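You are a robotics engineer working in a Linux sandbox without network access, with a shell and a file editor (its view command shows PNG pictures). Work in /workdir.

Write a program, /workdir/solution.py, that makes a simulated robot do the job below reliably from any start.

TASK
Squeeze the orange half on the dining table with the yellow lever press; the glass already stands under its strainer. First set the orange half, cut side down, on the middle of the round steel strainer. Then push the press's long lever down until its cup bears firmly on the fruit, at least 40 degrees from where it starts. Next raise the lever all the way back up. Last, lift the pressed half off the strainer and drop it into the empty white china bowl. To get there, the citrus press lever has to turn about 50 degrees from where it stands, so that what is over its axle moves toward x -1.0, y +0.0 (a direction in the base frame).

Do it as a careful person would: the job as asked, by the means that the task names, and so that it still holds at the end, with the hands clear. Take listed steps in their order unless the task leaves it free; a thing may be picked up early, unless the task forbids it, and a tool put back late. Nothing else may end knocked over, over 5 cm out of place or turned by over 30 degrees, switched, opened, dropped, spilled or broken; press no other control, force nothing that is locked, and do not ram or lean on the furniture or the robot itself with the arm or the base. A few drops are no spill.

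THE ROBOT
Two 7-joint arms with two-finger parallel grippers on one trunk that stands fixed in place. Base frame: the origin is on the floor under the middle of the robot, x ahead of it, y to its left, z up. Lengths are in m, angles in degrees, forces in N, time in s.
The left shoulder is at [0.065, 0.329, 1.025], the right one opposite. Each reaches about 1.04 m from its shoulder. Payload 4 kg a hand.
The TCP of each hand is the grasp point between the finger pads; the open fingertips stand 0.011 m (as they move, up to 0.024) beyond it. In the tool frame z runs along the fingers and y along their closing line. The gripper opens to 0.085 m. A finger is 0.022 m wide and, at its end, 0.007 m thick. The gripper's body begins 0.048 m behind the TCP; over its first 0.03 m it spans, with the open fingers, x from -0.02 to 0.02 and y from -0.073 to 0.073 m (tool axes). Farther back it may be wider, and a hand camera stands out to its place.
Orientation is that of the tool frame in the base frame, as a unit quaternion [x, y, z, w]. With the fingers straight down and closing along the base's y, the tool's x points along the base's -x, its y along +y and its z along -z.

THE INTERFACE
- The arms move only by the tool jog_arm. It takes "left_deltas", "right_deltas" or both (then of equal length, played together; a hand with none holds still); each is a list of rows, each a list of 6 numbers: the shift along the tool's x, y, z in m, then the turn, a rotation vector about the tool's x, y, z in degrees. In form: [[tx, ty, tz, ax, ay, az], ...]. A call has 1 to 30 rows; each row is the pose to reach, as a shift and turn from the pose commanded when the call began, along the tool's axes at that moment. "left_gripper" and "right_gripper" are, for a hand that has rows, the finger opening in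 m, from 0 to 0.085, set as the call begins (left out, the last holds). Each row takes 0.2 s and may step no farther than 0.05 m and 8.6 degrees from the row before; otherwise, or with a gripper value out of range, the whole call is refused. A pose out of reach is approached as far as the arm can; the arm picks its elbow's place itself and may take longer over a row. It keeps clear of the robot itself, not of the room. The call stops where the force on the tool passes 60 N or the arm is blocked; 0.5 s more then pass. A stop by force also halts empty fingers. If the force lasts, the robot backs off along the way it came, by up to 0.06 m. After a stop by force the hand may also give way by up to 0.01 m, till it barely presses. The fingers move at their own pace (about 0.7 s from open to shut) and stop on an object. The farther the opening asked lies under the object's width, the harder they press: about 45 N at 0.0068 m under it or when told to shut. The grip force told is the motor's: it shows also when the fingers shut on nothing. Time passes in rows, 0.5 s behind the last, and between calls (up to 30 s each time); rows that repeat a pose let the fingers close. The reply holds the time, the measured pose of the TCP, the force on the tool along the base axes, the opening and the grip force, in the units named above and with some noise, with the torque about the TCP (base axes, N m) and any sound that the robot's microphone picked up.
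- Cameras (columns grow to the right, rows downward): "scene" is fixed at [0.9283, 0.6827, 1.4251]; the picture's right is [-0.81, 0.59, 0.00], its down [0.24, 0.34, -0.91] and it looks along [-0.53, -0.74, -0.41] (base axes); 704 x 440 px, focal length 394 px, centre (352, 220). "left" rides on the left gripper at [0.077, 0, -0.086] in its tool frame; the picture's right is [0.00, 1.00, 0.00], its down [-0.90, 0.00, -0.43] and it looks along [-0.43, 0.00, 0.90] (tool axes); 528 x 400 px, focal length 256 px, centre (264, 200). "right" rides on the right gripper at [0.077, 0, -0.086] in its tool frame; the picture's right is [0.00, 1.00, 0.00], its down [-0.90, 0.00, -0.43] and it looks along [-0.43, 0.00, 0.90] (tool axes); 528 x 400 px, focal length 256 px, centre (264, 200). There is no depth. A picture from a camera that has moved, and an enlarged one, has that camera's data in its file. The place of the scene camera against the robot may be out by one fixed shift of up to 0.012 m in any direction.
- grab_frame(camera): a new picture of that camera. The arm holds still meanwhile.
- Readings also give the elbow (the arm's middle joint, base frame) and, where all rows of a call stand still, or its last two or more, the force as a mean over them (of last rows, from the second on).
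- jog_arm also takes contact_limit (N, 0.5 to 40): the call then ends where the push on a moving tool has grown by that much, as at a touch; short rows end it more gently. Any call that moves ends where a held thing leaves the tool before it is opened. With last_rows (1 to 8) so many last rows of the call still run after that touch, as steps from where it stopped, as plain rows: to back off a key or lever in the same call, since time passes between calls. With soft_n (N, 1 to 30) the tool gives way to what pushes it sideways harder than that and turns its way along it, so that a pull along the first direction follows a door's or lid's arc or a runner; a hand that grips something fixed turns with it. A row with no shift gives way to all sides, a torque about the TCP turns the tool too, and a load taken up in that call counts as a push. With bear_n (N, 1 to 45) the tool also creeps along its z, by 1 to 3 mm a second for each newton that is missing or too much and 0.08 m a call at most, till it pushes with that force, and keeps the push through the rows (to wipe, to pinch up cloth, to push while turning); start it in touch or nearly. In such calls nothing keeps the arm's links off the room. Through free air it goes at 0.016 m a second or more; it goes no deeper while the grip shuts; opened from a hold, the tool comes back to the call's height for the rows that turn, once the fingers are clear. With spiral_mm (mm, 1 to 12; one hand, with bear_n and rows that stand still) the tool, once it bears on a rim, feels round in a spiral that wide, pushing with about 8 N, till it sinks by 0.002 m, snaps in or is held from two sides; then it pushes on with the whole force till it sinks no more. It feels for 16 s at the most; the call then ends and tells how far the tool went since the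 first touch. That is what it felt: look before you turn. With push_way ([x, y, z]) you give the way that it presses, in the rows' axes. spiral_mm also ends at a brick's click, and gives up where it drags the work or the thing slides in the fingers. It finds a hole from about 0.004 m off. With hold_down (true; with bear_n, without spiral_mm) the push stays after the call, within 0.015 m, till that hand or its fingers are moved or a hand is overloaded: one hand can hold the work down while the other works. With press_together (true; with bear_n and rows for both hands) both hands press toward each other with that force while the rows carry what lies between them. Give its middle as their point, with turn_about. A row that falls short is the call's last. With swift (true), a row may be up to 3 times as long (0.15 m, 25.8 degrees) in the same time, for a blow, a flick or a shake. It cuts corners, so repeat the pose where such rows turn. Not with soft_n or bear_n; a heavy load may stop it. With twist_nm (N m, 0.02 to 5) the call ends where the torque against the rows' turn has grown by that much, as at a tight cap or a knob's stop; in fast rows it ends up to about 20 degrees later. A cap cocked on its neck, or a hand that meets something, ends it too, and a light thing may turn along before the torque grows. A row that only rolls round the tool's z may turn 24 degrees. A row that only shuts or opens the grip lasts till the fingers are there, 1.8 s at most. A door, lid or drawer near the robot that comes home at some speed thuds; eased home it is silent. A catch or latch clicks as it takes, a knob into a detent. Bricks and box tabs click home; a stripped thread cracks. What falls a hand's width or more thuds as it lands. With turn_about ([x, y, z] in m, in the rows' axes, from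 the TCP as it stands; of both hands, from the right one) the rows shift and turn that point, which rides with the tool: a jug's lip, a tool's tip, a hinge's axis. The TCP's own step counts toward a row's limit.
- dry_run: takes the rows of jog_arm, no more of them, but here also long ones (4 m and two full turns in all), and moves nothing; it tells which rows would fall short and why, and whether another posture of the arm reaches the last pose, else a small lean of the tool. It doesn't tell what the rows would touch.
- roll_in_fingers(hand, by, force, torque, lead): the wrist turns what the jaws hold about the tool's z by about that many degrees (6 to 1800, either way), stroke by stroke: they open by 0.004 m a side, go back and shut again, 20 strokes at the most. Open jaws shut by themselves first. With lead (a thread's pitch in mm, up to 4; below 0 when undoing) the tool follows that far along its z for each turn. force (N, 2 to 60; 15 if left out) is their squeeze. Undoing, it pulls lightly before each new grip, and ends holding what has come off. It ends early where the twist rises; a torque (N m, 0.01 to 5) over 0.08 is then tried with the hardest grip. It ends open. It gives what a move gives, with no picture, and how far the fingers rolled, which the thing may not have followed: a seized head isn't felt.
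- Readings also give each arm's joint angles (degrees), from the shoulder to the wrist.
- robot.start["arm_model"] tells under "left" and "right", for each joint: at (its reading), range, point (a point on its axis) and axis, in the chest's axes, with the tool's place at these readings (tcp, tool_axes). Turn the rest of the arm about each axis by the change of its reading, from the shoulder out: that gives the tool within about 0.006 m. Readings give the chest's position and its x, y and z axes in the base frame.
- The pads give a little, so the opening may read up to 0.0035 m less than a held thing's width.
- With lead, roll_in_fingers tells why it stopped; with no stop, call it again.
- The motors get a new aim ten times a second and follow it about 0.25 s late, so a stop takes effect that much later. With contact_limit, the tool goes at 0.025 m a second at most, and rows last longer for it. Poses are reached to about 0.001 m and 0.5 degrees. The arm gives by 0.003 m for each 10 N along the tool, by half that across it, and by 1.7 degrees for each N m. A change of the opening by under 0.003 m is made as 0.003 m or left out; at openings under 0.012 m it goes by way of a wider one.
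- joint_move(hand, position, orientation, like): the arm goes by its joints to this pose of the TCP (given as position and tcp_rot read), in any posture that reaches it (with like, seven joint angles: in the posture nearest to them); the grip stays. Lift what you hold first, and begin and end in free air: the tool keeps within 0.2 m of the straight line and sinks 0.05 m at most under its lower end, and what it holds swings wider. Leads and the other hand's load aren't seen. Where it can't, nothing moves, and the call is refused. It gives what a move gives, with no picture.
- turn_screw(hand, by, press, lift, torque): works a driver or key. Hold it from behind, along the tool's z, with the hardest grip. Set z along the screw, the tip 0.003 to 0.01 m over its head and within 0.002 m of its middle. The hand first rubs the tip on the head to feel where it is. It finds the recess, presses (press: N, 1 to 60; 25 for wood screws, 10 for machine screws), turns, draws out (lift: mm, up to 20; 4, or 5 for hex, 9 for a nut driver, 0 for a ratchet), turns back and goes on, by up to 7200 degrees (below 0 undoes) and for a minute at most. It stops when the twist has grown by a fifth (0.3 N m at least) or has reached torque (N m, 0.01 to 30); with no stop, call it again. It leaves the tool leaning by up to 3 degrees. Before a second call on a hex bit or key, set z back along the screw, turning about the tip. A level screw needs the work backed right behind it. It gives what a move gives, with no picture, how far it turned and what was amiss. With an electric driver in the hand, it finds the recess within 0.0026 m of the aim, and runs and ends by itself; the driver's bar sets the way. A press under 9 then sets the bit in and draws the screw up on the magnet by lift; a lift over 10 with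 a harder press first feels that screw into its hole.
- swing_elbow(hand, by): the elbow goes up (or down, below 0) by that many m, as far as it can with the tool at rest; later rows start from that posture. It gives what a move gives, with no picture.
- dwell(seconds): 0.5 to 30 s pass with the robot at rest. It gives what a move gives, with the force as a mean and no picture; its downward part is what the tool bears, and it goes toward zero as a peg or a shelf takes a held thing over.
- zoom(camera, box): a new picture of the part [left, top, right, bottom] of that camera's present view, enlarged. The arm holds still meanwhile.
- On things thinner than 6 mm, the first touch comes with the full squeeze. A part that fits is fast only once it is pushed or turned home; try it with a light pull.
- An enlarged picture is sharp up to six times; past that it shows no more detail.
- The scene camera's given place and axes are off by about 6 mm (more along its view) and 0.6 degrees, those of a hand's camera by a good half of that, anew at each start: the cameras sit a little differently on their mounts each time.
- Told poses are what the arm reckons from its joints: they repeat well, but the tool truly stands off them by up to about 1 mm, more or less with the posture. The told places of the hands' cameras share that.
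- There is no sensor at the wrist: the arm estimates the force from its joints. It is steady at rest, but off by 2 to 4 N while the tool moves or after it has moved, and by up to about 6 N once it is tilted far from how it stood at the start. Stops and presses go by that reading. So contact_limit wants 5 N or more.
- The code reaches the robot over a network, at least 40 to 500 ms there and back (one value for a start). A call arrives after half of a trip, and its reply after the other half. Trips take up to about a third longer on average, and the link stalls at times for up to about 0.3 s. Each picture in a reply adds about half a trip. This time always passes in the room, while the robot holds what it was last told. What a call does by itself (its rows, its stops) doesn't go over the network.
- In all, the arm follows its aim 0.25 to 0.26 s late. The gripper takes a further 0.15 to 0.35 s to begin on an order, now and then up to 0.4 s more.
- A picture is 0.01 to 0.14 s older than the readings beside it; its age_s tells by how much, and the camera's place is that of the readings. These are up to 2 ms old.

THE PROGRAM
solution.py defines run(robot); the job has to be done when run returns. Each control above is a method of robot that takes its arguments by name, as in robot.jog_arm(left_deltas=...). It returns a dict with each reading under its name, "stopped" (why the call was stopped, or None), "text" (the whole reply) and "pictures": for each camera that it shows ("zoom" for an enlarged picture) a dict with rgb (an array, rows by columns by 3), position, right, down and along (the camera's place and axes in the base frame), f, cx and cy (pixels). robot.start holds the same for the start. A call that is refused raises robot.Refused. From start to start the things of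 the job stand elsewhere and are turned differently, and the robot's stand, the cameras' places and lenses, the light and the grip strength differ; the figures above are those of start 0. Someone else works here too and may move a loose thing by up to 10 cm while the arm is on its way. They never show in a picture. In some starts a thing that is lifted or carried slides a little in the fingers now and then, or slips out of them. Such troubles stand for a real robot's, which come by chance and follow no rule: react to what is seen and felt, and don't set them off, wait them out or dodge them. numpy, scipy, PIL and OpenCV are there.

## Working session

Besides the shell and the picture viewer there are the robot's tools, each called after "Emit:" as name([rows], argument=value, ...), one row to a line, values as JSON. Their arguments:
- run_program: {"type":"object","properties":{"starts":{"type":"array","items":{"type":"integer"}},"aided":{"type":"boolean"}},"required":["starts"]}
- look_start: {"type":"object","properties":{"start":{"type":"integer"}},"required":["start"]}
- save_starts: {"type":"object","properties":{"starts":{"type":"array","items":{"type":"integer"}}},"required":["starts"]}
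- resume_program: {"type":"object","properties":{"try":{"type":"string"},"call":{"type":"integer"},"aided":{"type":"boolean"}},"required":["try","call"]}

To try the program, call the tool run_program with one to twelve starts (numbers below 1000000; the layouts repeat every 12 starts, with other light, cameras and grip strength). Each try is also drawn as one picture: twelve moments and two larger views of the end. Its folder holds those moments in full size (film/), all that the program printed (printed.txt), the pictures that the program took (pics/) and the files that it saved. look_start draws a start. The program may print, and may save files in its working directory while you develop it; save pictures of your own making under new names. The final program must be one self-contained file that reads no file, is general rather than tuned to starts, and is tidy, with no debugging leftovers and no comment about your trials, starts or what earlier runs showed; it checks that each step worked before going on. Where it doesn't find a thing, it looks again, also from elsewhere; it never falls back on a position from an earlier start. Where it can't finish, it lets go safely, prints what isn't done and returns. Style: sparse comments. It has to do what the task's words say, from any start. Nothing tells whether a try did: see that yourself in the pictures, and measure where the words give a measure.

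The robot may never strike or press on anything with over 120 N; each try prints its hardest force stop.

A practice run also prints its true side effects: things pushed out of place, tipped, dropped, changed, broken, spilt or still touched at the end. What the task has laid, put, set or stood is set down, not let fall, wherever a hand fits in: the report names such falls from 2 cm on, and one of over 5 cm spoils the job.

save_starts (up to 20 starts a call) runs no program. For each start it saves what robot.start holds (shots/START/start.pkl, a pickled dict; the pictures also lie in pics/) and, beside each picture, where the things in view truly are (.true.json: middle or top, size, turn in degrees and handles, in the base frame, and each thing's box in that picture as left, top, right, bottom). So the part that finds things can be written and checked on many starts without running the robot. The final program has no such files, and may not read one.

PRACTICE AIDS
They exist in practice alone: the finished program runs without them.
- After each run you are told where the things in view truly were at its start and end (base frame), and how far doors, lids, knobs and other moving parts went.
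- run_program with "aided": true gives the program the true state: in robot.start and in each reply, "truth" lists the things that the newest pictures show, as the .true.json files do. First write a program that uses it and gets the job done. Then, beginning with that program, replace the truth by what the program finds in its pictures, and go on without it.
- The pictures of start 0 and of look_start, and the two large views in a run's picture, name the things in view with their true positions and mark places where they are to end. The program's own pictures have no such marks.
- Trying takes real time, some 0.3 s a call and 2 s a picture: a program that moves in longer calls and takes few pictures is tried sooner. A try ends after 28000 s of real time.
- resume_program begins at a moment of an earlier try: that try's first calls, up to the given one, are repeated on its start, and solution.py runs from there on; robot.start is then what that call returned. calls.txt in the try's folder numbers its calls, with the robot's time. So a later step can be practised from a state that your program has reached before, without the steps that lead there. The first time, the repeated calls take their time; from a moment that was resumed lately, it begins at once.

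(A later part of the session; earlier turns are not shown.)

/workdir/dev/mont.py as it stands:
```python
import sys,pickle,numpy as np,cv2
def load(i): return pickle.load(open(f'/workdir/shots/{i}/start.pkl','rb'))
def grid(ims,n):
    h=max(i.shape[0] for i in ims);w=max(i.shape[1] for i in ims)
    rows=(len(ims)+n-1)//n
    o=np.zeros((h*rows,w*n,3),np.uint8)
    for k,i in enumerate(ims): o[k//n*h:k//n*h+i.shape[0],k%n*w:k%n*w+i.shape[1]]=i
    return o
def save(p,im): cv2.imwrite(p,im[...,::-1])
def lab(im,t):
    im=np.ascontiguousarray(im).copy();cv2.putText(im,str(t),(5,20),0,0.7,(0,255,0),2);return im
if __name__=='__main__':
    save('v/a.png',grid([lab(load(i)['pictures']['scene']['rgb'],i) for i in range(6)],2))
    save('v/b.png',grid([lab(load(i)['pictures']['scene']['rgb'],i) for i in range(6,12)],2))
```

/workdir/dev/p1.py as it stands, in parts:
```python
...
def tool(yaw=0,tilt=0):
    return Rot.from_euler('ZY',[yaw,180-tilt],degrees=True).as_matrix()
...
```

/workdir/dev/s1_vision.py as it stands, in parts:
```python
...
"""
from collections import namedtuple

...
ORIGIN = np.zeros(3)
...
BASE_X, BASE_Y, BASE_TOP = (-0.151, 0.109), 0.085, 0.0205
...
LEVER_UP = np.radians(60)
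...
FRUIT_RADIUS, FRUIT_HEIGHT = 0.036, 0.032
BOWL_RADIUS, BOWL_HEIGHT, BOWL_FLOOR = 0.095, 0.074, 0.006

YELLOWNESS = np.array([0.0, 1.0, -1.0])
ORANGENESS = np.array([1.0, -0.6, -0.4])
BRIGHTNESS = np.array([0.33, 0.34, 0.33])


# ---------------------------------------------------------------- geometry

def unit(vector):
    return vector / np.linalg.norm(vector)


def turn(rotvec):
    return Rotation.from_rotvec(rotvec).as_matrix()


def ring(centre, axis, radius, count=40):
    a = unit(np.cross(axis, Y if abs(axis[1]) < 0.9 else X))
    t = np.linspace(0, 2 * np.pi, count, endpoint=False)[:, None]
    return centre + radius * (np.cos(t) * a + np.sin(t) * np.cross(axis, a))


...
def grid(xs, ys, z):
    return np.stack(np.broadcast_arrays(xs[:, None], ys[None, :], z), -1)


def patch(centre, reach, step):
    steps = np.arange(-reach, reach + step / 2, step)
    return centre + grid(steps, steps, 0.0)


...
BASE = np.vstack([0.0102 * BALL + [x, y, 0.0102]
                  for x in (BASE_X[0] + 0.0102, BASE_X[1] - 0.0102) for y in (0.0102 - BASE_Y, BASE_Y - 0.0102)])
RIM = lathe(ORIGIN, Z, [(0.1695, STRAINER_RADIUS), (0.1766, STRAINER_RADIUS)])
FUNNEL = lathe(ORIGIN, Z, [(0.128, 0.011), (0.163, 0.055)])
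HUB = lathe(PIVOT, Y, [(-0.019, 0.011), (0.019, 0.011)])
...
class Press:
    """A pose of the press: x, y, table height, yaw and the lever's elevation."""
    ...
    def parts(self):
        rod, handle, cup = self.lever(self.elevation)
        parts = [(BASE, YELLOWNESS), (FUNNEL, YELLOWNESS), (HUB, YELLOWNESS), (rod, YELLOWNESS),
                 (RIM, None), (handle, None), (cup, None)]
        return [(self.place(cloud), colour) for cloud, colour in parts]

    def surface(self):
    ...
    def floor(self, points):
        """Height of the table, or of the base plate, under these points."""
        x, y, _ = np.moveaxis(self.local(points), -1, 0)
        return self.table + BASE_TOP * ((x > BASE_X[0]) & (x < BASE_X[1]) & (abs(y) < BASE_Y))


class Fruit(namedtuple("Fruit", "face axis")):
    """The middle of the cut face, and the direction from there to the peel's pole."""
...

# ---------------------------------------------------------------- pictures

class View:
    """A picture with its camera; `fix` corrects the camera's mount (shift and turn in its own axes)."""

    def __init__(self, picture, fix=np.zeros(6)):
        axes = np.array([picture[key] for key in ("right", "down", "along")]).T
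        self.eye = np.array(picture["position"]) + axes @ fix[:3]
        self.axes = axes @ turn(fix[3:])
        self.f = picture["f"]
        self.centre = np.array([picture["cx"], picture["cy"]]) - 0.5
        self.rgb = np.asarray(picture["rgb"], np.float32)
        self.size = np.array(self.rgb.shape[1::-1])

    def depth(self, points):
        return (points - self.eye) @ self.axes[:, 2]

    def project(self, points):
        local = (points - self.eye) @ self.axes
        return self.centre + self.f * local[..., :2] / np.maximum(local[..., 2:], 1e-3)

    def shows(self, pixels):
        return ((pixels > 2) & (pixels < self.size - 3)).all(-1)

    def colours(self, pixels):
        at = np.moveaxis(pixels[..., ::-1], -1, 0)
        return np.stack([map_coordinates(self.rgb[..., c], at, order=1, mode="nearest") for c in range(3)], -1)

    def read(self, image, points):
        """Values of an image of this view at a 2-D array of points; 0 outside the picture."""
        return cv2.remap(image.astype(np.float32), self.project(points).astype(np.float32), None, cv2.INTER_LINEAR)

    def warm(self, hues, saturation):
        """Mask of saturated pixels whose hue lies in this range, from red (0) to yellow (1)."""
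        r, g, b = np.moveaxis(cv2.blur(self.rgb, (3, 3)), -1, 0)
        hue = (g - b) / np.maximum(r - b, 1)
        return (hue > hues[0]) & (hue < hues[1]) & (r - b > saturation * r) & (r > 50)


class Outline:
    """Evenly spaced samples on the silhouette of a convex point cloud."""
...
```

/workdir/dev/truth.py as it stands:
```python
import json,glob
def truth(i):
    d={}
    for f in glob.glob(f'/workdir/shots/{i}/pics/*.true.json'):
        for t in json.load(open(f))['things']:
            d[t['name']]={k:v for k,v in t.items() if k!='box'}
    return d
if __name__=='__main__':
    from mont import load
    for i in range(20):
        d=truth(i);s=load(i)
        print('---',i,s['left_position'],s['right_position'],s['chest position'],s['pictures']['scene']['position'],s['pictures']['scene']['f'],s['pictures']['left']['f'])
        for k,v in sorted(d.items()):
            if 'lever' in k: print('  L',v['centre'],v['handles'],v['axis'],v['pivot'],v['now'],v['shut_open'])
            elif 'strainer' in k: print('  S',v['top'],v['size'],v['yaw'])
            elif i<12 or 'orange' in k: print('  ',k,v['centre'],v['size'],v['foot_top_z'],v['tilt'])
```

View /workdir/v/a.png

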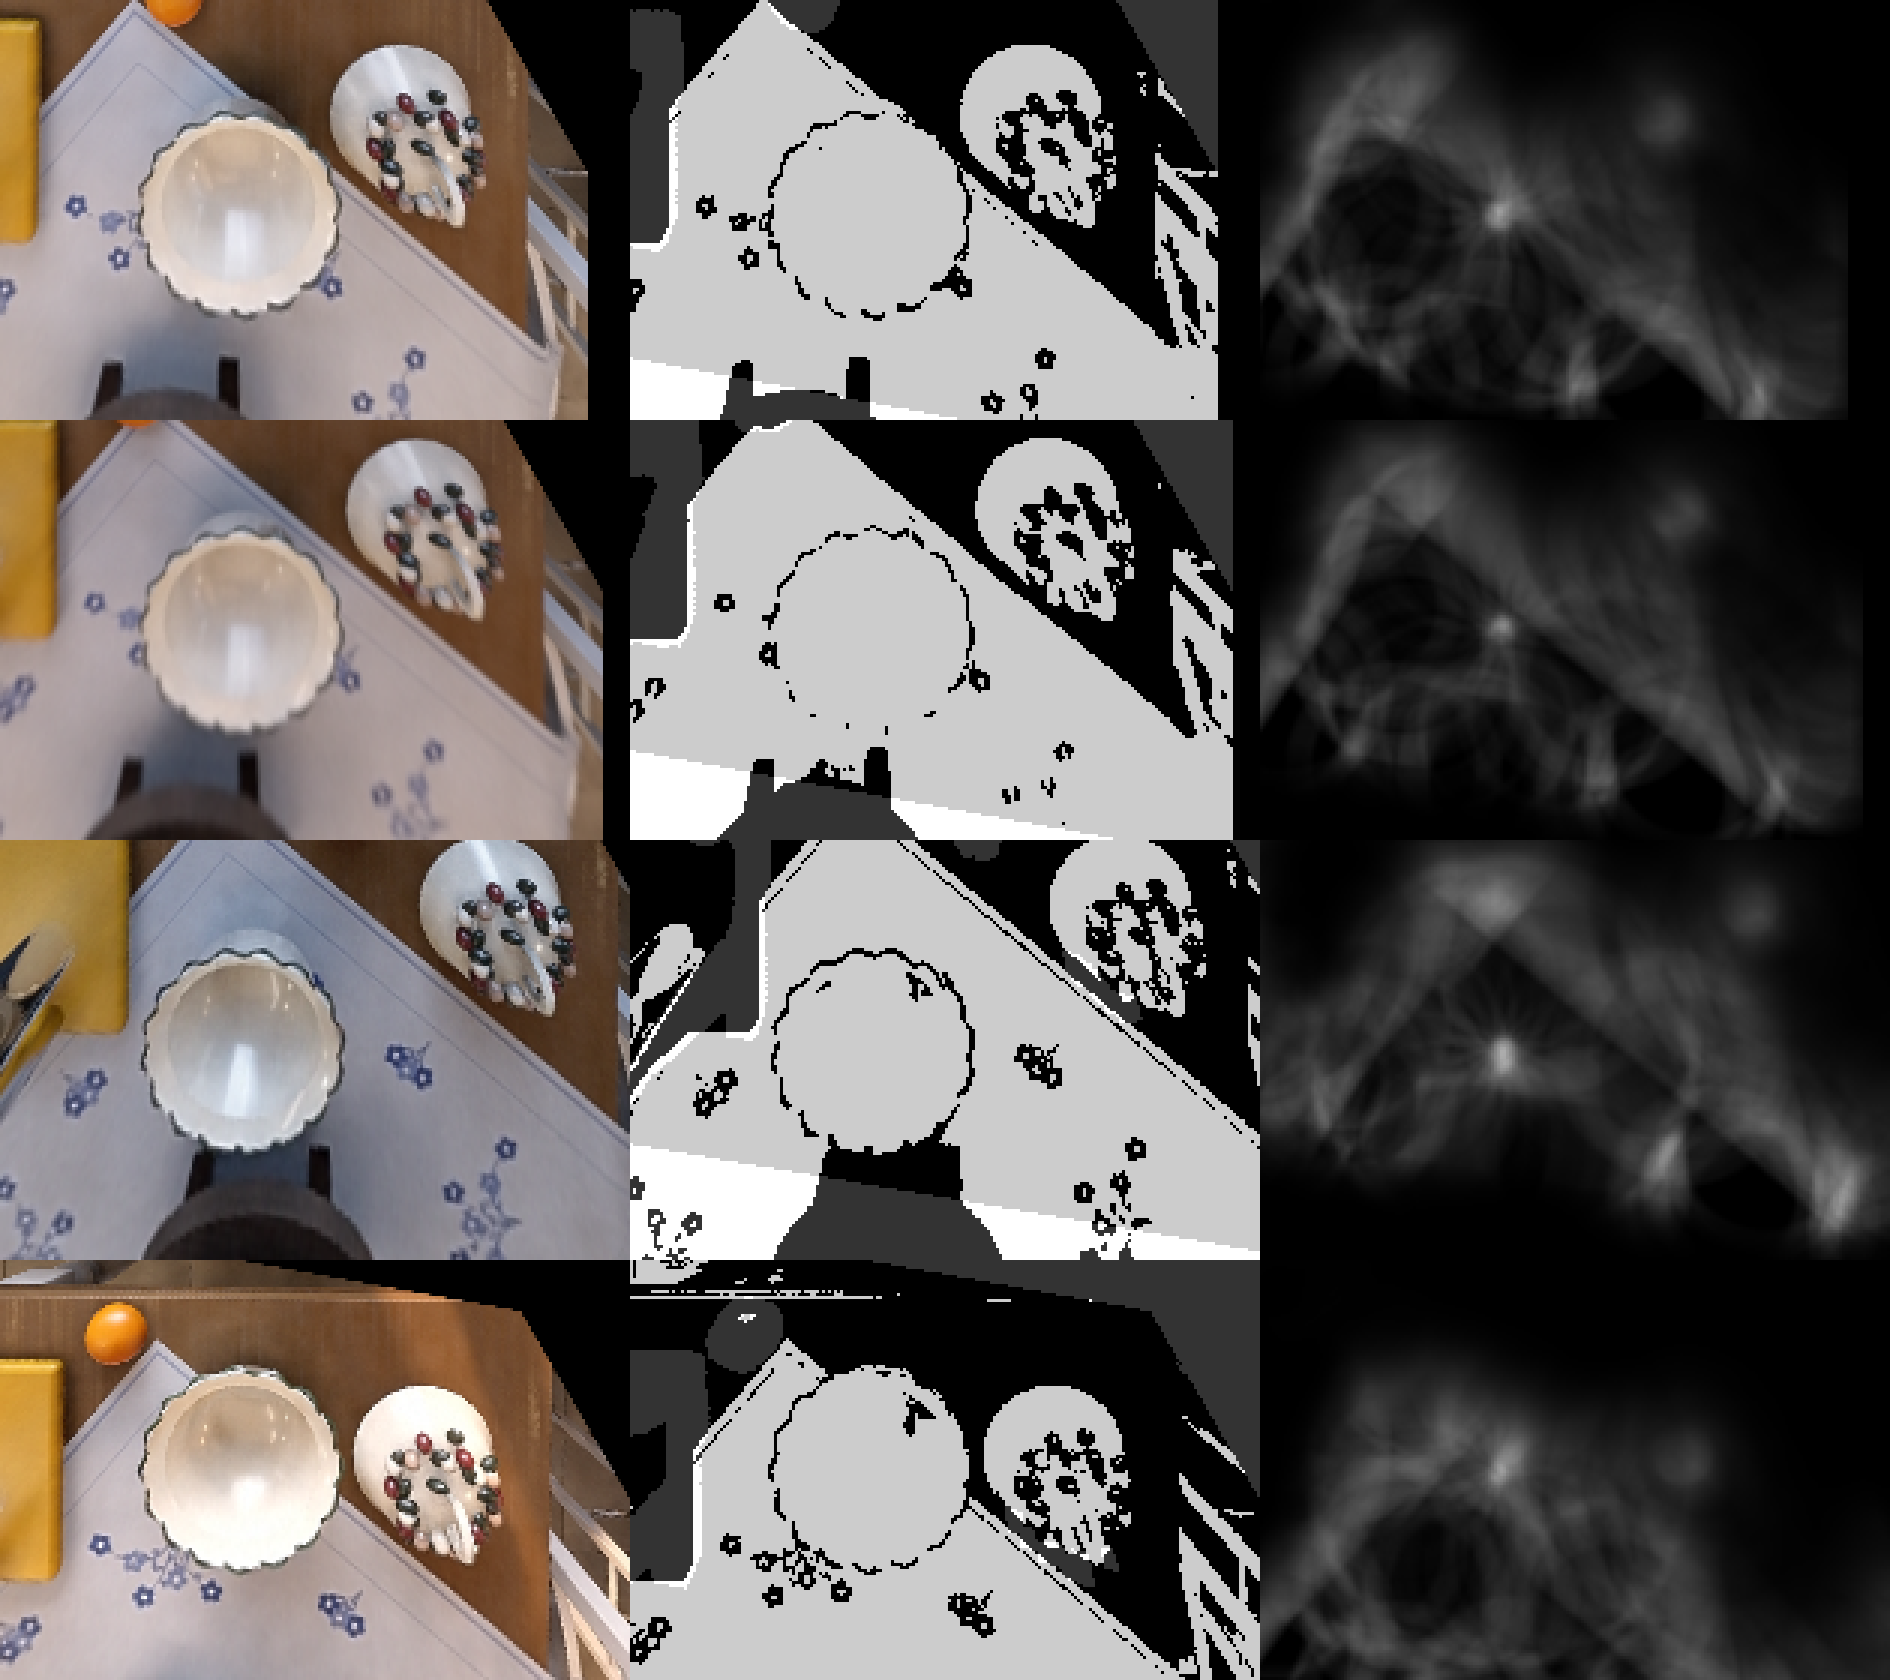

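```bash
cd /workdir; python - <<'E'
s=open('dev/s1_vision.py').read()
head=s[:s.index('# ---------------------------------------------------------------- pictures')]
head=head.replace('''        parts = [(BASE, YELLOWNESS), (FUNNEL, YELLOWNESS), (HUB, YELLOWNESS), (rod, YELLOWNESS),
                 (RIM, None), (handle, None), (cup, None)]
        return [(self.place(cloud), colour) for cloud, colour in parts]
''','''        clouds = {"base": BASE, "funnel": FUNNEL, "hub": HUB, "rim": RIM, "rod": rod, "handle": handle, "cup": cup}
        return {name: self.place(cloud) for name, cloud in clouds.items()}
''').replace('''BRIGHTNESS = np.array([0.33, 0.34, 0.33])
''','''BRIGHTNESS = np.array([0.33, 0.34, 0.33])
COLOUR = {"base": YELLOWNESS, "funnel": YELLOWNESS, "hub": YELLOWNESS, "rod": YELLOWNESS,
          "fruit": ORANGENESS, "strip a": BRIGHTNESS, "strip b": BRIGHTNESS}
''').replace('BOWL_RADIUS, BOWL_HEIGHT, BOWL_FLOOR = 0.095,','BOWL_RADIUS, BOWL_HEIGHT, BOWL_FLOOR = 0.098,').replace('from collections import namedtuple','import copy\nfrom collections import defaultdict, namedtuple')
rest='''# ---------------------------------------------------------------- pictures

class View:
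    """A picture with its camera."""

    def __init__(self, picture):
        self.told = np.array(picture["position"]), np.array([picture[k] for k in ("right", "down", "along")]).T
        self.eye, self.axes = self.told
        self.f = picture["f"]
        self.centre = np.array([picture["cx"], picture["cy"]]) - 0.5
        self.rgb = np.asarray(picture["rgb"], np.float32)
        self.size = np.array(self.rgb.shape[1::-1])

    def mounted(self, mount):
        """This view with the camera shifted and turned from its told place, along its own axes."""
        view, (eye, axes) = copy.copy(self), self.told
        view.eye, view.axes = eye + axes @ mount[:3], axes @ turn(mount[3:])
        return view

    def depth(self, points):
        return (points - self.eye) @ self.axes[:, 2]

    def project(self, points):
        local = (points - self.eye) @ self.axes
        return self.centre + self.f * local[..., :2] / np.maximum(local[..., 2:], 1e-3)

    def shows(self, pixels):
        return ((pixels > 2) & (pixels < self.size - 3)).all(-1)

    def colours(self, pixels):
        at = np.moveaxis(pixels[..., ::-1], -1, 0)
        return np.stack([map_coordinates(self.rgb[..., c], at, order=1, mode="nearest") for c in range(3)], -1)

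    def read(self, image, points):
        """Values of an image of this view at a 2-D array of points; 0 outside the picture."""
        return cv2.remap(image.astype(np.float32), self.project(points).astype(np.float32), None, cv2.INTER_LINEAR)

    def warm(self, hues, saturation):
        """Mask of saturated pixels whose hue lies in this range, from red (0) to yellow (1)."""
        r, g, b = np.moveaxis(cv2.blur(self.rgb, (3, 3)), -1, 0)
        hue = (g - b) / np.maximum(r - b, 1)
        return (hue > hues[0]) & (hue < hues[1]) & (r - b > saturation * r) & (r > 50)


class Outline:
    """Evenly spaced samples on the silhouette of a convex point cloud."""

    def __init__(self, view, cloud, spacing=4):
        pixels = view.project(cloud)
        hull = cv2.convexHull(pixels.astype(np.float32), returnPoints=False)[:, 0]
        after = np.roll(hull, -1)
        sides = pixels[after] - pixels[hull]
        lengths = np.linalg.norm(sides, axis=1) + 1e-9
        ends = np.cumsum(lengths)
        at = np.linspace(0, ends[-1], int(np.clip(ends[-1] / spacing, 16, 300)), endpoint=False)
        k = np.searchsorted(ends, at, side="right")
        self.view, self.polygon = view, pixels[hull].astype(np.float32)
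        self.first, self.second, self.share = hull[k], after[k], 1 - ((ends[k] - at) / lengths[k])[:, None]
        self.normals = (sides / lengths[:, None])[k] @ [[0, -1], [1, 0]]
        self.pixels = view.project(self.points(cloud))

    def points(self, cloud):
        return cloud[self.first] + (cloud[self.second] - cloud[self.first]) * self.share

    def shift(self, view, cloud):
        """How far each sample moves outward with this changed view and cloud."""
        return ((view.project(self.points(cloud)) - self.pixels) * self.normals).sum(1)

    def covers(self, pixels):
        return np.array([cv2.pointPolygonTest(self.polygon, tuple(p), True) > -1.5 for p in pixels.tolist()], bool)

    def edges(self, colour, reach):
        """Offset and strength of the edge near each sample where `colour` falls (None: any change)."""
        steps = np.arange(-reach - 2, reach + 2.1, 0.5)
        profile = self.view.colours(self.pixels[:, None] + steps[:, None] * self.normals[:, None])
        drop = (profile[:, :-6] + profile[:, 1:-5] - profile[:, 5:-1] - profile[:, 6:]) / 2
        response = np.linalg.norm(drop, axis=-1) / 2 if colour is None else drop @ colour
        steps = steps[3:-3]
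        best = (response * np.exp(-0.5 * (steps / reach) ** 2))[:, 1:-1].argmax(1) + 1
        before, peak, after = (response[np.arange(len(best)), best + k] for k in (-1, 0, 1))
        shift = 0.25 * (before - after) / np.minimum(before - 2 * peak + after, -1e-6)
        return steps[best] + np.clip(shift, -0.5, 0.5), peak * (peak >= np.maximum(before, after))


def fit(scene, guess, spread, reaches):
    """Fit the parameters of scene(parameters) -> [(view, {name: convex cloud})] to the pictures' edges.

    Returns the parameters and, by name, the share of each outline that lies on an edge.
    """
    guess, spread = np.array(guess, float), np.array(spread, float)
    now, seen = guess.copy(), defaultdict(float)
    for reach in reaches:
        marks, weights, owners = [], [], []
        for k, (view, parts) in enumerate(scene(now)):
            outlines = {name: Outline(view, cloud) for name, cloud in parts.items() if view.depth(cloud).min() > 0.02}
            for name, outline in outlines.items():
                free = view.shows(outline.pixels)
                for other in outlines.values():
                    if other is not outline:
                        free &= ~other.covers(outline.pixels)
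                offset, strength = outline.edges(COLOUR.get(name), reach)
                marks.append((k, name, outline, offset))
                weights.append(free * np.clip((strength - 6) / 25, 0, 1))
                owners.append(np.where(free, name, ""))
        if not marks:
            return now, seen

        def misfit(parameters):
            moved = scene(parameters)
            return np.concatenate([outline.shift(moved[k][0], moved[k][1][name]) - offset
                                   for k, name, outline, offset in marks])

        weight, owner, error = np.concatenate(weights), np.concatenate(owners), misfit(now)
        slope = np.array([(misfit(now + step) - error) * 100 for step in np.diag(spread / 100)]).T
        change = np.zeros(len(now))
        for scale in np.geomspace(reach, max(0.6, reach / 5), 8):
            weighted = slope.T * weight / (1 + ((error + slope @ change) / scale) ** 2)
            change = -np.linalg.solve(weighted @ slope + np.eye(len(now)), weighted @ error + (now - guess) / spread)
        now += change * spread
    good = (weight > 0.15) & (abs(error + slope @ change) < 1.5)
    seen.update({name: good[owner == name].sum() / max((owner == name).sum(), 12) for name in set(owner)})
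    return now, seen


def finger_strips(tool):
    """The light strips on the sides of the open fingers, which the hand's camera always sees."""
    return {name: tool.place([[0.0128, side * y, z] for y in (0.0431, 0.0483) for z in (-0.0277, 0.0058)])
            for name, side in (("strip a", -1), ("strip b", 1))}


def fit_mount(view, strips):
    """How a hand's camera truly sits on its mount; None where the strips aren't found."""
    steps = np.arange(-0.012, 0.0121, 0.001)
    shifts = np.stack(np.meshgrid(steps, steps, steps[::2]), -1).reshape(-1, 1, 3)
    score = 0
    for cloud in strips.values():
        outline = Outline(view, cloud, 8)
        pixels = view.project(outline.points(cloud) - shifts @ view.axes.T)
        drop = (view.colours(pixels - 2 * outline.normals) - view.colours(pixels + 2 * outline.normals)) @ BRIGHTNESS
        score = score + np.clip(drop, -10, 30).sum(1)
    guess = [*shifts[score.argmax(), 0], 0, 0, 0]
    mount, seen = fit(lambda p: [(view.mounted(p), strips)], guess, [0.004] * 6, (4, 3, 2, 2))
    return mount if min(seen["strip a"], seen["strip b"]) > 0.4 else None


def fit_press(views, guess, spread, reaches=(8, 5, 3, 3)):
    """The press near a guess, and how well each of its parts is seen."""
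    def scene(pose):
        parts = Press(pose).parts()
        return [(view, parts) for view in views]

    pose, seen = fit(scene, guess.pose, spread, reaches)
    return Press(pose), seen


def find_press(views):
    """Search the space before the robot for the yellow base plate, then fit the whole press."""
    step = 0.008
    window = patch(ORIGIN, 22 * step, step)
    kernels = {}
    for yaw in np.radians(np.arange(-48, 49, 8)):
        x, y, _ = np.moveaxis(abs(window @ turn(yaw * Z)), -1, 0)
        outside = np.maximum(x - (BASE_X[1] - BASE_X[0]) / 2, y - BASE_Y)
        kernels[yaw] = (outside < 0) * 1.0 - ((outside > 0.004) & (outside < 0.03))
    yellow = [view.warm((0.56, 0.95), 0.55) - 0.3 for view in views]
    best = (-np.inf,)
    for height in np.arange(0.55, 1.02, 0.01):
        points = grid(np.arange(0.3, 1.1, step), np.arange(-0.7, 0.7, step), height)
        plan = sum(view.read(mask, points) for view, mask in zip(views, yellow))
        for yaw, kernel in kernels.items():
            score = cv2.filter2D(plan, -1, kernel, borderType=cv2.BORDER_CONSTANT)
            if score.max() > best[0]:
                best = score.max(), points.reshape(-1, 3)[score.argmax()], yaw
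    _, middle, yaw = best
    guess = Press([*(middle - turn(yaw * Z) @ [np.mean(BASE_X), 0, BASE_TOP / 2]), yaw, LEVER_UP])
    press, seen = fit_press(views, guess, [0.02, 0.02, 0.02, 0.1, 0.02], (12, 8, 5, 4))
    return press if seen["base"] > 0.3 else None


def fit_fruit(views, guess, spread):
    """The fruit near a guess, and how well it is seen; spread is (sideways, height, tilt)."""
    across = ring(ORIGIN, guess.axis, 1, 4)[:2]
    cloud = guess.cloud() - guess.face

    def scene(p):
        return [(view, {"fruit": p[:3] + cloud @ turn(p[3:] @ across).T}) for view in views]

    size = views[0].f * FRUIT_RADIUS / max(views[0].depth(guess.face), 0.1)
    reaches = np.geomspace(max(0.4 * size, 6), 3, 5).round()
    p, seen = fit(scene, [*guess.face, 0, 0], np.repeat(spread, (2, 1, 2)), reaches)
    return Fruit(p[:3], turn(p[3:] @ across) @ guess.axis), seen["fruit"]


def fruit_spots(view, places, count=3):
    """Those of the places where the view shows an orange blob of the fruit's size."""
    places = places[view.shows(view.project(places)) & (view.depth(places) > 0.06)]
    if not len(places):
        return []
    centres = places + 0.012 * Z
    rays = centres - view.eye
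    first = np.cross(rays, view.axes[:, 1])
    first, second = (a / np.linalg.norm(a, axis=1, keepdims=True) for a in (first, np.cross(rays, first)))
    t = np.linspace(0, 2 * np.pi, 16, endpoint=False)[:, None]
    around = np.cos(t) * first[:, None] + np.sin(t) * second[:, None]
    inner, outer = centres[:, None] + 0.022 * around, centres[:, None] + 0.040 * around
    orangeness = cv2.blur(view.rgb, (3, 3)) @ ORANGENESS
    contrast = np.clip(view.read(orangeness, inner) - view.read(orangeness, outer), -60, 60).mean(1)
    score = contrast * view.read(view.warm((0.3, 0.76), 0.6), inner).mean(1)
    pixels, spots = view.project(places), []
    while len(spots) < count and score.max() > 10:
        best = score.argmax()
        spots.append(places[best])
        score[np.linalg.norm(pixels - pixels[best], axis=1) < view.f * FRUIT_RADIUS / view.depth(places[best])] = 0
    return spots


def find_fruit(views, places):
    """The fruit resting at one of the places, on its cut side or on its peel; the first view is searched."""
    best, best_seen = None, 0.5
    for spot in fruit_spots(views[0], places):
        fruit, seen = fit_fruit(views, Fruit(spot, Z), (0.02, 0.002, 0.02))
        if seen > 0.85:
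            return fruit
        if seen + 0.1 > best_seen:
            best, best_seen = fruit, seen + 0.1
        ray = spot + 0.012 * Z - views[0].eye
        face = views[0].eye + ray * (1 + 0.012 / ray[2]) + 0.008 * Z
        for lean in ring(ORIGIN, Z, 0.55, 6):
            fruit, seen = fit_fruit(views, Fruit(face, unit(lean - Z)), (0.02, 0.002, 0.4))
            if seen > best_seen and fruit.tilt > 90:
                best, best_seen = fruit, seen
    return best


def find_bowl(view, table):
    """The middle of the bowl's foot: in the plane of its rim it is a plain white disc with a dark edge."""
    step = 0.003
    points = grid(np.arange(0.3, 1.15, step), np.arange(-0.8, 0.8, step), table + BOWL_HEIGHT)
    known = cv2.erode(~view.warm((0.3, 0.6), 0.75) * 1.0, np.ones((5, 5)))
    known[int(view.centre[1] + 0.12 * view.f):] = 0  # the fingers
    known = (view.read(known, points) > 0.99).astype(np.float32)
    rgb = view.read(view.rgb, points) + 1
    grey = (rgb @ BRIGHTNESS).astype(np.float32)
    marked = grey < 0.75 * cv2.morphologyEx(grey, cv2.MORPH_CLOSE, np.ones((7, 7)))
    plain = known * ((rgb.min(-1) > 0.55 * rgb.max(-1)) & (grey > 0.35 * np.percentile(view.rgb, 97)) & ~marked)
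    darkest = cv2.erode(grey, np.ones((3, 3)))
    edged = visible = 0
    for way in ring(ORIGIN, Z, 1, 48)[:, :2]:
        flange, edge = (tuple(-np.round(way * r / step).astype(int)) for r in (BOWL_RADIUS - 0.012, BOWL_RADIUS))
        drop = 1 - np.roll(darkest, edge, (0, 1)) / np.roll(grey, flange, (0, 1))
        both = np.roll(known, edge, (0, 1)) * np.roll(known, flange, (0, 1))
        edged = edged + both * np.roll(plain, flange, (0, 1)) * np.clip(drop / 0.15 - 0.3, 0, 1) / 48
        visible = visible + both / 48
    disc = np.linalg.norm(patch(ORIGIN, 28 * step, step), axis=-1) < BOWL_RADIUS - 0.015
    white, inside = (cv2.filter2D(m, -1, disc / disc.sum(), borderType=cv2.BORDER_CONSTANT) for m in (plain, known))
    score = edged / np.maximum(visible, 0.65) * (white / np.maximum(inside, 0.5)) ** 2
    global DBG; DBG = score, points, plain, known
    return points.reshape(-1, 3)[score.argmax()] - BOWL_HEIGHT * Z if score.max() > 0.55 else None
'''
open('dev/s1_vision.py','w').write(head+rest)
E
cat > dev/t1.py <<'E'
import sys,time,glob; sys.path.insert(0,'/workdir/dev')
from mont import *
from mont import grid as grid_
import s1_vision as V
from s1_vision import *
from truth import truth
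np.set_printoptions(precision=1,suppress=True,linewidth=170)
class Tool:
    def __init__(s,r,c): s.p=np.array(r[c+'_position']);s.R=Rotation.from_quat(r[c+'_tcp_rot']).as_matrix()
    def place(s,x): return s.p+np.array(x)@s.R.T
def places(press):
    P=grid(np.arange(0.35,1.0,0.006),np.arange(-0.6,0.7,0.006),0).reshape(-1,3);P[:,2]=press.floor(P);return P
if __name__=='__main__':
  for st in(1,2,3,9):
    L=pickle.load(open(f'runs/009_start{st}/log.pkl','rb'));s=load(st);T=truth(st);H=('left','right')
    strips={c:finger_strips(Tool(s,c)) for c in H};sv={c:View(s['pictures'][c]) for c in H}
    fix={c:fit_mount(sv[c],strips[c]) for c in H}
    W={}
    for l in L:
        if l[1]!='scene': W.setdefault((l[0],l[1]),View(l[2]).mounted(fix[l[1]]))
    S=np.array(T['citrus press strainer']['top']);O=np.array(T['orange half']['centre'])-[0,0,0.016];B=np.array(T['china bowl']['centre'])
    t=time.time();p=find_press([W['survey','left'],W['survey','right']]);print(st,'press',(p.strainer-S)*1000,np.degrees(p.pose[3:]),round(time.time()-t,2))
    def scene(x):
        parts=Press(x[:5]).parts();m={'left':x[5:11],'right':x[11:]}
        return [(sv[c].mounted(m[c]),strips[c]) for c in H]+[(W[k].mounted(m[k[1]]),parts) for k in(('survey','left'),('survey','right'),('watch','right'))]
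    t=time.time();x,seen=fit(scene,[*p.pose,*fix['left'],*fix['right']],[.01,.01,.01,.05,.05]+[.004]*12,(5,4,3,3));p=Press(x[:5]);fix={'left':x[5:11],'right':x[11:]}
    print('  press',(p.strainer-S)*1000,np.degrees(p.pose[3:]),{str(k):round(float(v),2) for k,v in seen.items()},round(time.time()-t,2),x[5:]*1000)
    W={k:v.mounted(fix[k[1]]) for k,v in W.items()}
    for k in(('survey','left'),('survey','right'),('pre','left'),('near','left')):
        t=time.time();f=find_fruit([W[k]],places(p));print('  fruit',k,f and((f.face-O)*1000,round(f.tilt,1),round(fit_fruit([W[k]],f,(.02,.002,.02))[1],2)),round(time.time()-t,2))
    for k in(('start','left'),('survey','left'),('survey','right'),('pre','left')):
        t=time.time();b=find_bowl(W[k],p.table);sc,pts=V.DBG[:2];far=np.linalg.norm(pts[...,:2]-B[:2],axis=-1)>0.04
        print('  bowl',k,None if b is None else (b-B)[:2]*1000,round(sc[~far].max(),2),round(sc[far].max(),2),round(time.time()-t,2))
E
python dev/t1.py
```

```text
1 press [-1.8 -3.8  0.1] [-0.7 59.3] 0.74
  press [ 0.2 -1.7 -0.1] [-0.6 59.5] {'': 0.0, 'cup': 0.55, 'base': 0.67, 'handle': 0.39, 'rim': 0.72, 'hub': 0.39, 'strip a': 0.87, 'funnel': 0.49, 'strip b': 0.91, 'rod': 0.46} 0.12 [-1.7 -2.4 -4.   0.9  7.2 -3.  -0.6 -1.6 -2.2 -4.7  0.7 -0.1]
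  fruit ('survey', 'left') (array([ 0.5, -0.2, -0.2]), np.float64(0.1), np.float64(0.84)) 0.15
  fruit ('survey', 'right') (array([ 0.9, -1.6,  0.4]), np.float64(0.2), np.float64(0.87)) 0.13
  fruit ('pre', 'left') (array([ 0.4, -0.3, -0.2]), np.float64(0.3), np.float64(0.94)) 0.04
  fruit ('near', 'left') (array([-0.1, -0.8, -0.4]), np.float64(0.1), np.float64(0.93)) 0.04
  bowl ('start', 'left') None 0.0 0.51 0.06
  bowl ('survey', 'left') [1. 1.] 1.0 0.64 0.06
  bowl ('survey', 'right') [1. 1.] 0.96 0.66 0.06
  bowl ('pre', 'left') None 0.0 0.12 0.06
2 press [-1.5 -2.9 -2.6] [-0.2 59. ] 0.73
  press [-0.5 -0.6 -1.4] [-0.1 59.4] {'': 0.0, 'cup': 0.44, 'base': 0.75, 'handle': 0.53, 'rim': 0.71, 'hub': 0.55, 'strip a': 0.87, 'funnel': 0.5, 'strip b': 0.92, 'rod': 0.52} 0.12 [-1.4 -0.9  7.2  2.9 -1.3 -0.8 -0.1 -2.2 -2.7 -8.6  0.9  0.5]
  fruit ('survey', 'left') (array([-0.4,  0.2, -1.2]), np.float64(0.2), np.float64(1.0)) 0.05
  fruit ('survey', 'right') (array([-1.1, -0.4, -1.4]), np.float64(0.1), np.float64(0.9)) 0.06
  fruit ('pre', 'left') (array([-0.4,  0.4,  0.3]), np.float64(0.4), np.float64(0.82)) 0.04
  fruit ('near', 'left') (array([-0.2,  0.1,  0. ]), np.float64(0.2), np.float64(0.79)) 0.24
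  bowl ('start', 'left') None 0.0 0.51 0.07
  bowl ('survey', 'left') [ 0. -1.] 1.0 0.64 0.07
  bowl ('survey', 'right') [ 0. -1.] 1.0 0.69 0.07
  bowl ('pre', 'left') None 0.0 0.16 0.06
3 press [-1.4 -0.1 -0.3] [-0.5 59.1] 0.74
  press [-0.3  0.4 -0.3] [-0.1 59.3] {'': 0.0, 'cup': 0.4, 'base': 0.7, 'handle': 0.36, 'rim': 0.68, 'hub': 0.68, 'strip a': 0.88, 'funnel': 0.5, 'strip b': 0.88, 'rod': 0.5} 0.13 [-1.6 -0.2 -3.5  0.9  2.2 -6.3  3.3 -0.1 -1.3  0.4 -0.4  2.4]
  fruit ('survey', 'left') (array([-1. ,  0.6, -0.7]), np.float64(0.1), np.float64(0.86)) 0.06
  fruit ('survey', 'right') (array([-0.4, -0.1, -0.2]), np.float64(0.1), np.float64(0.83)) 0.06
  fruit ('pre', 'left') (array([-0.9,  0.8, -1.3]), np.float64(0.2), np.float64(0.9)) 0.04
  fruit ('near', 'left') (array([-0. ,  0.9, -1.1]), np.float64(0.0), np.float64(0.89)) 0.04
  bowl ('start', 'left') None 0.0 0.51 0.06
  bowl ('survey', 'left') [-2.  0.] 0.99 0.6 0.06
  bowl ('survey', 'right') [1. 0.] 1.0 0.77 0.06
  bowl ('pre', 'left') None 0.0 0.37 0.06
9 press [-3.6 -1.4  1.1] [-1.1 59.8] 0.75
  press [-0.2  0.2  0.8] [-0.  59.3] {'': 0.0, 'cup': 0.66, 'base': 0.77, 'handle': 0.73, 'rim': 0.69, 'hub': 0.5, 'strip a': 0.81, 'funnel': 0.43, 'strip b': 0.88, 'rod': 0.45} 0.12 [-2.9  0.8  6.8 -4.8  9.7 -0.2 -2.7 -4.2 -2.1  4.2 -0.8 -3.1]
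  fruit ('survey', 'left') (array([-0.5,  0.3,  0.3]), np.float64(0.0), np.float64(0.97)) 0.05
  fruit ('survey', 'right') (array([-1.2, -0.4,  0.9]), np.float64(0.0), np.float64(0.9)) 0.05
  fruit ('pre', 'left') (array([ 0.5, -0.6,  0.1]), np.float64(0.2), np.float64(0.88)) 0.05
  fruit ('near', 'left') (array([ 0.4, -1.4,  0.3]), np.float64(0.4), np.float64(0.9)) 0.05
  bowl ('start', 'left') None 0.02 0.3 0.06
  bowl ('survey', 'left') [-1.  0.] 1.0 0.53 0.06
  bowl ('survey', 'right') [-1.  3.] 0.95 0.7 0.06
  bowl ('pre', 'left') [-7.  0.] 0.9 0.58 0.07
```

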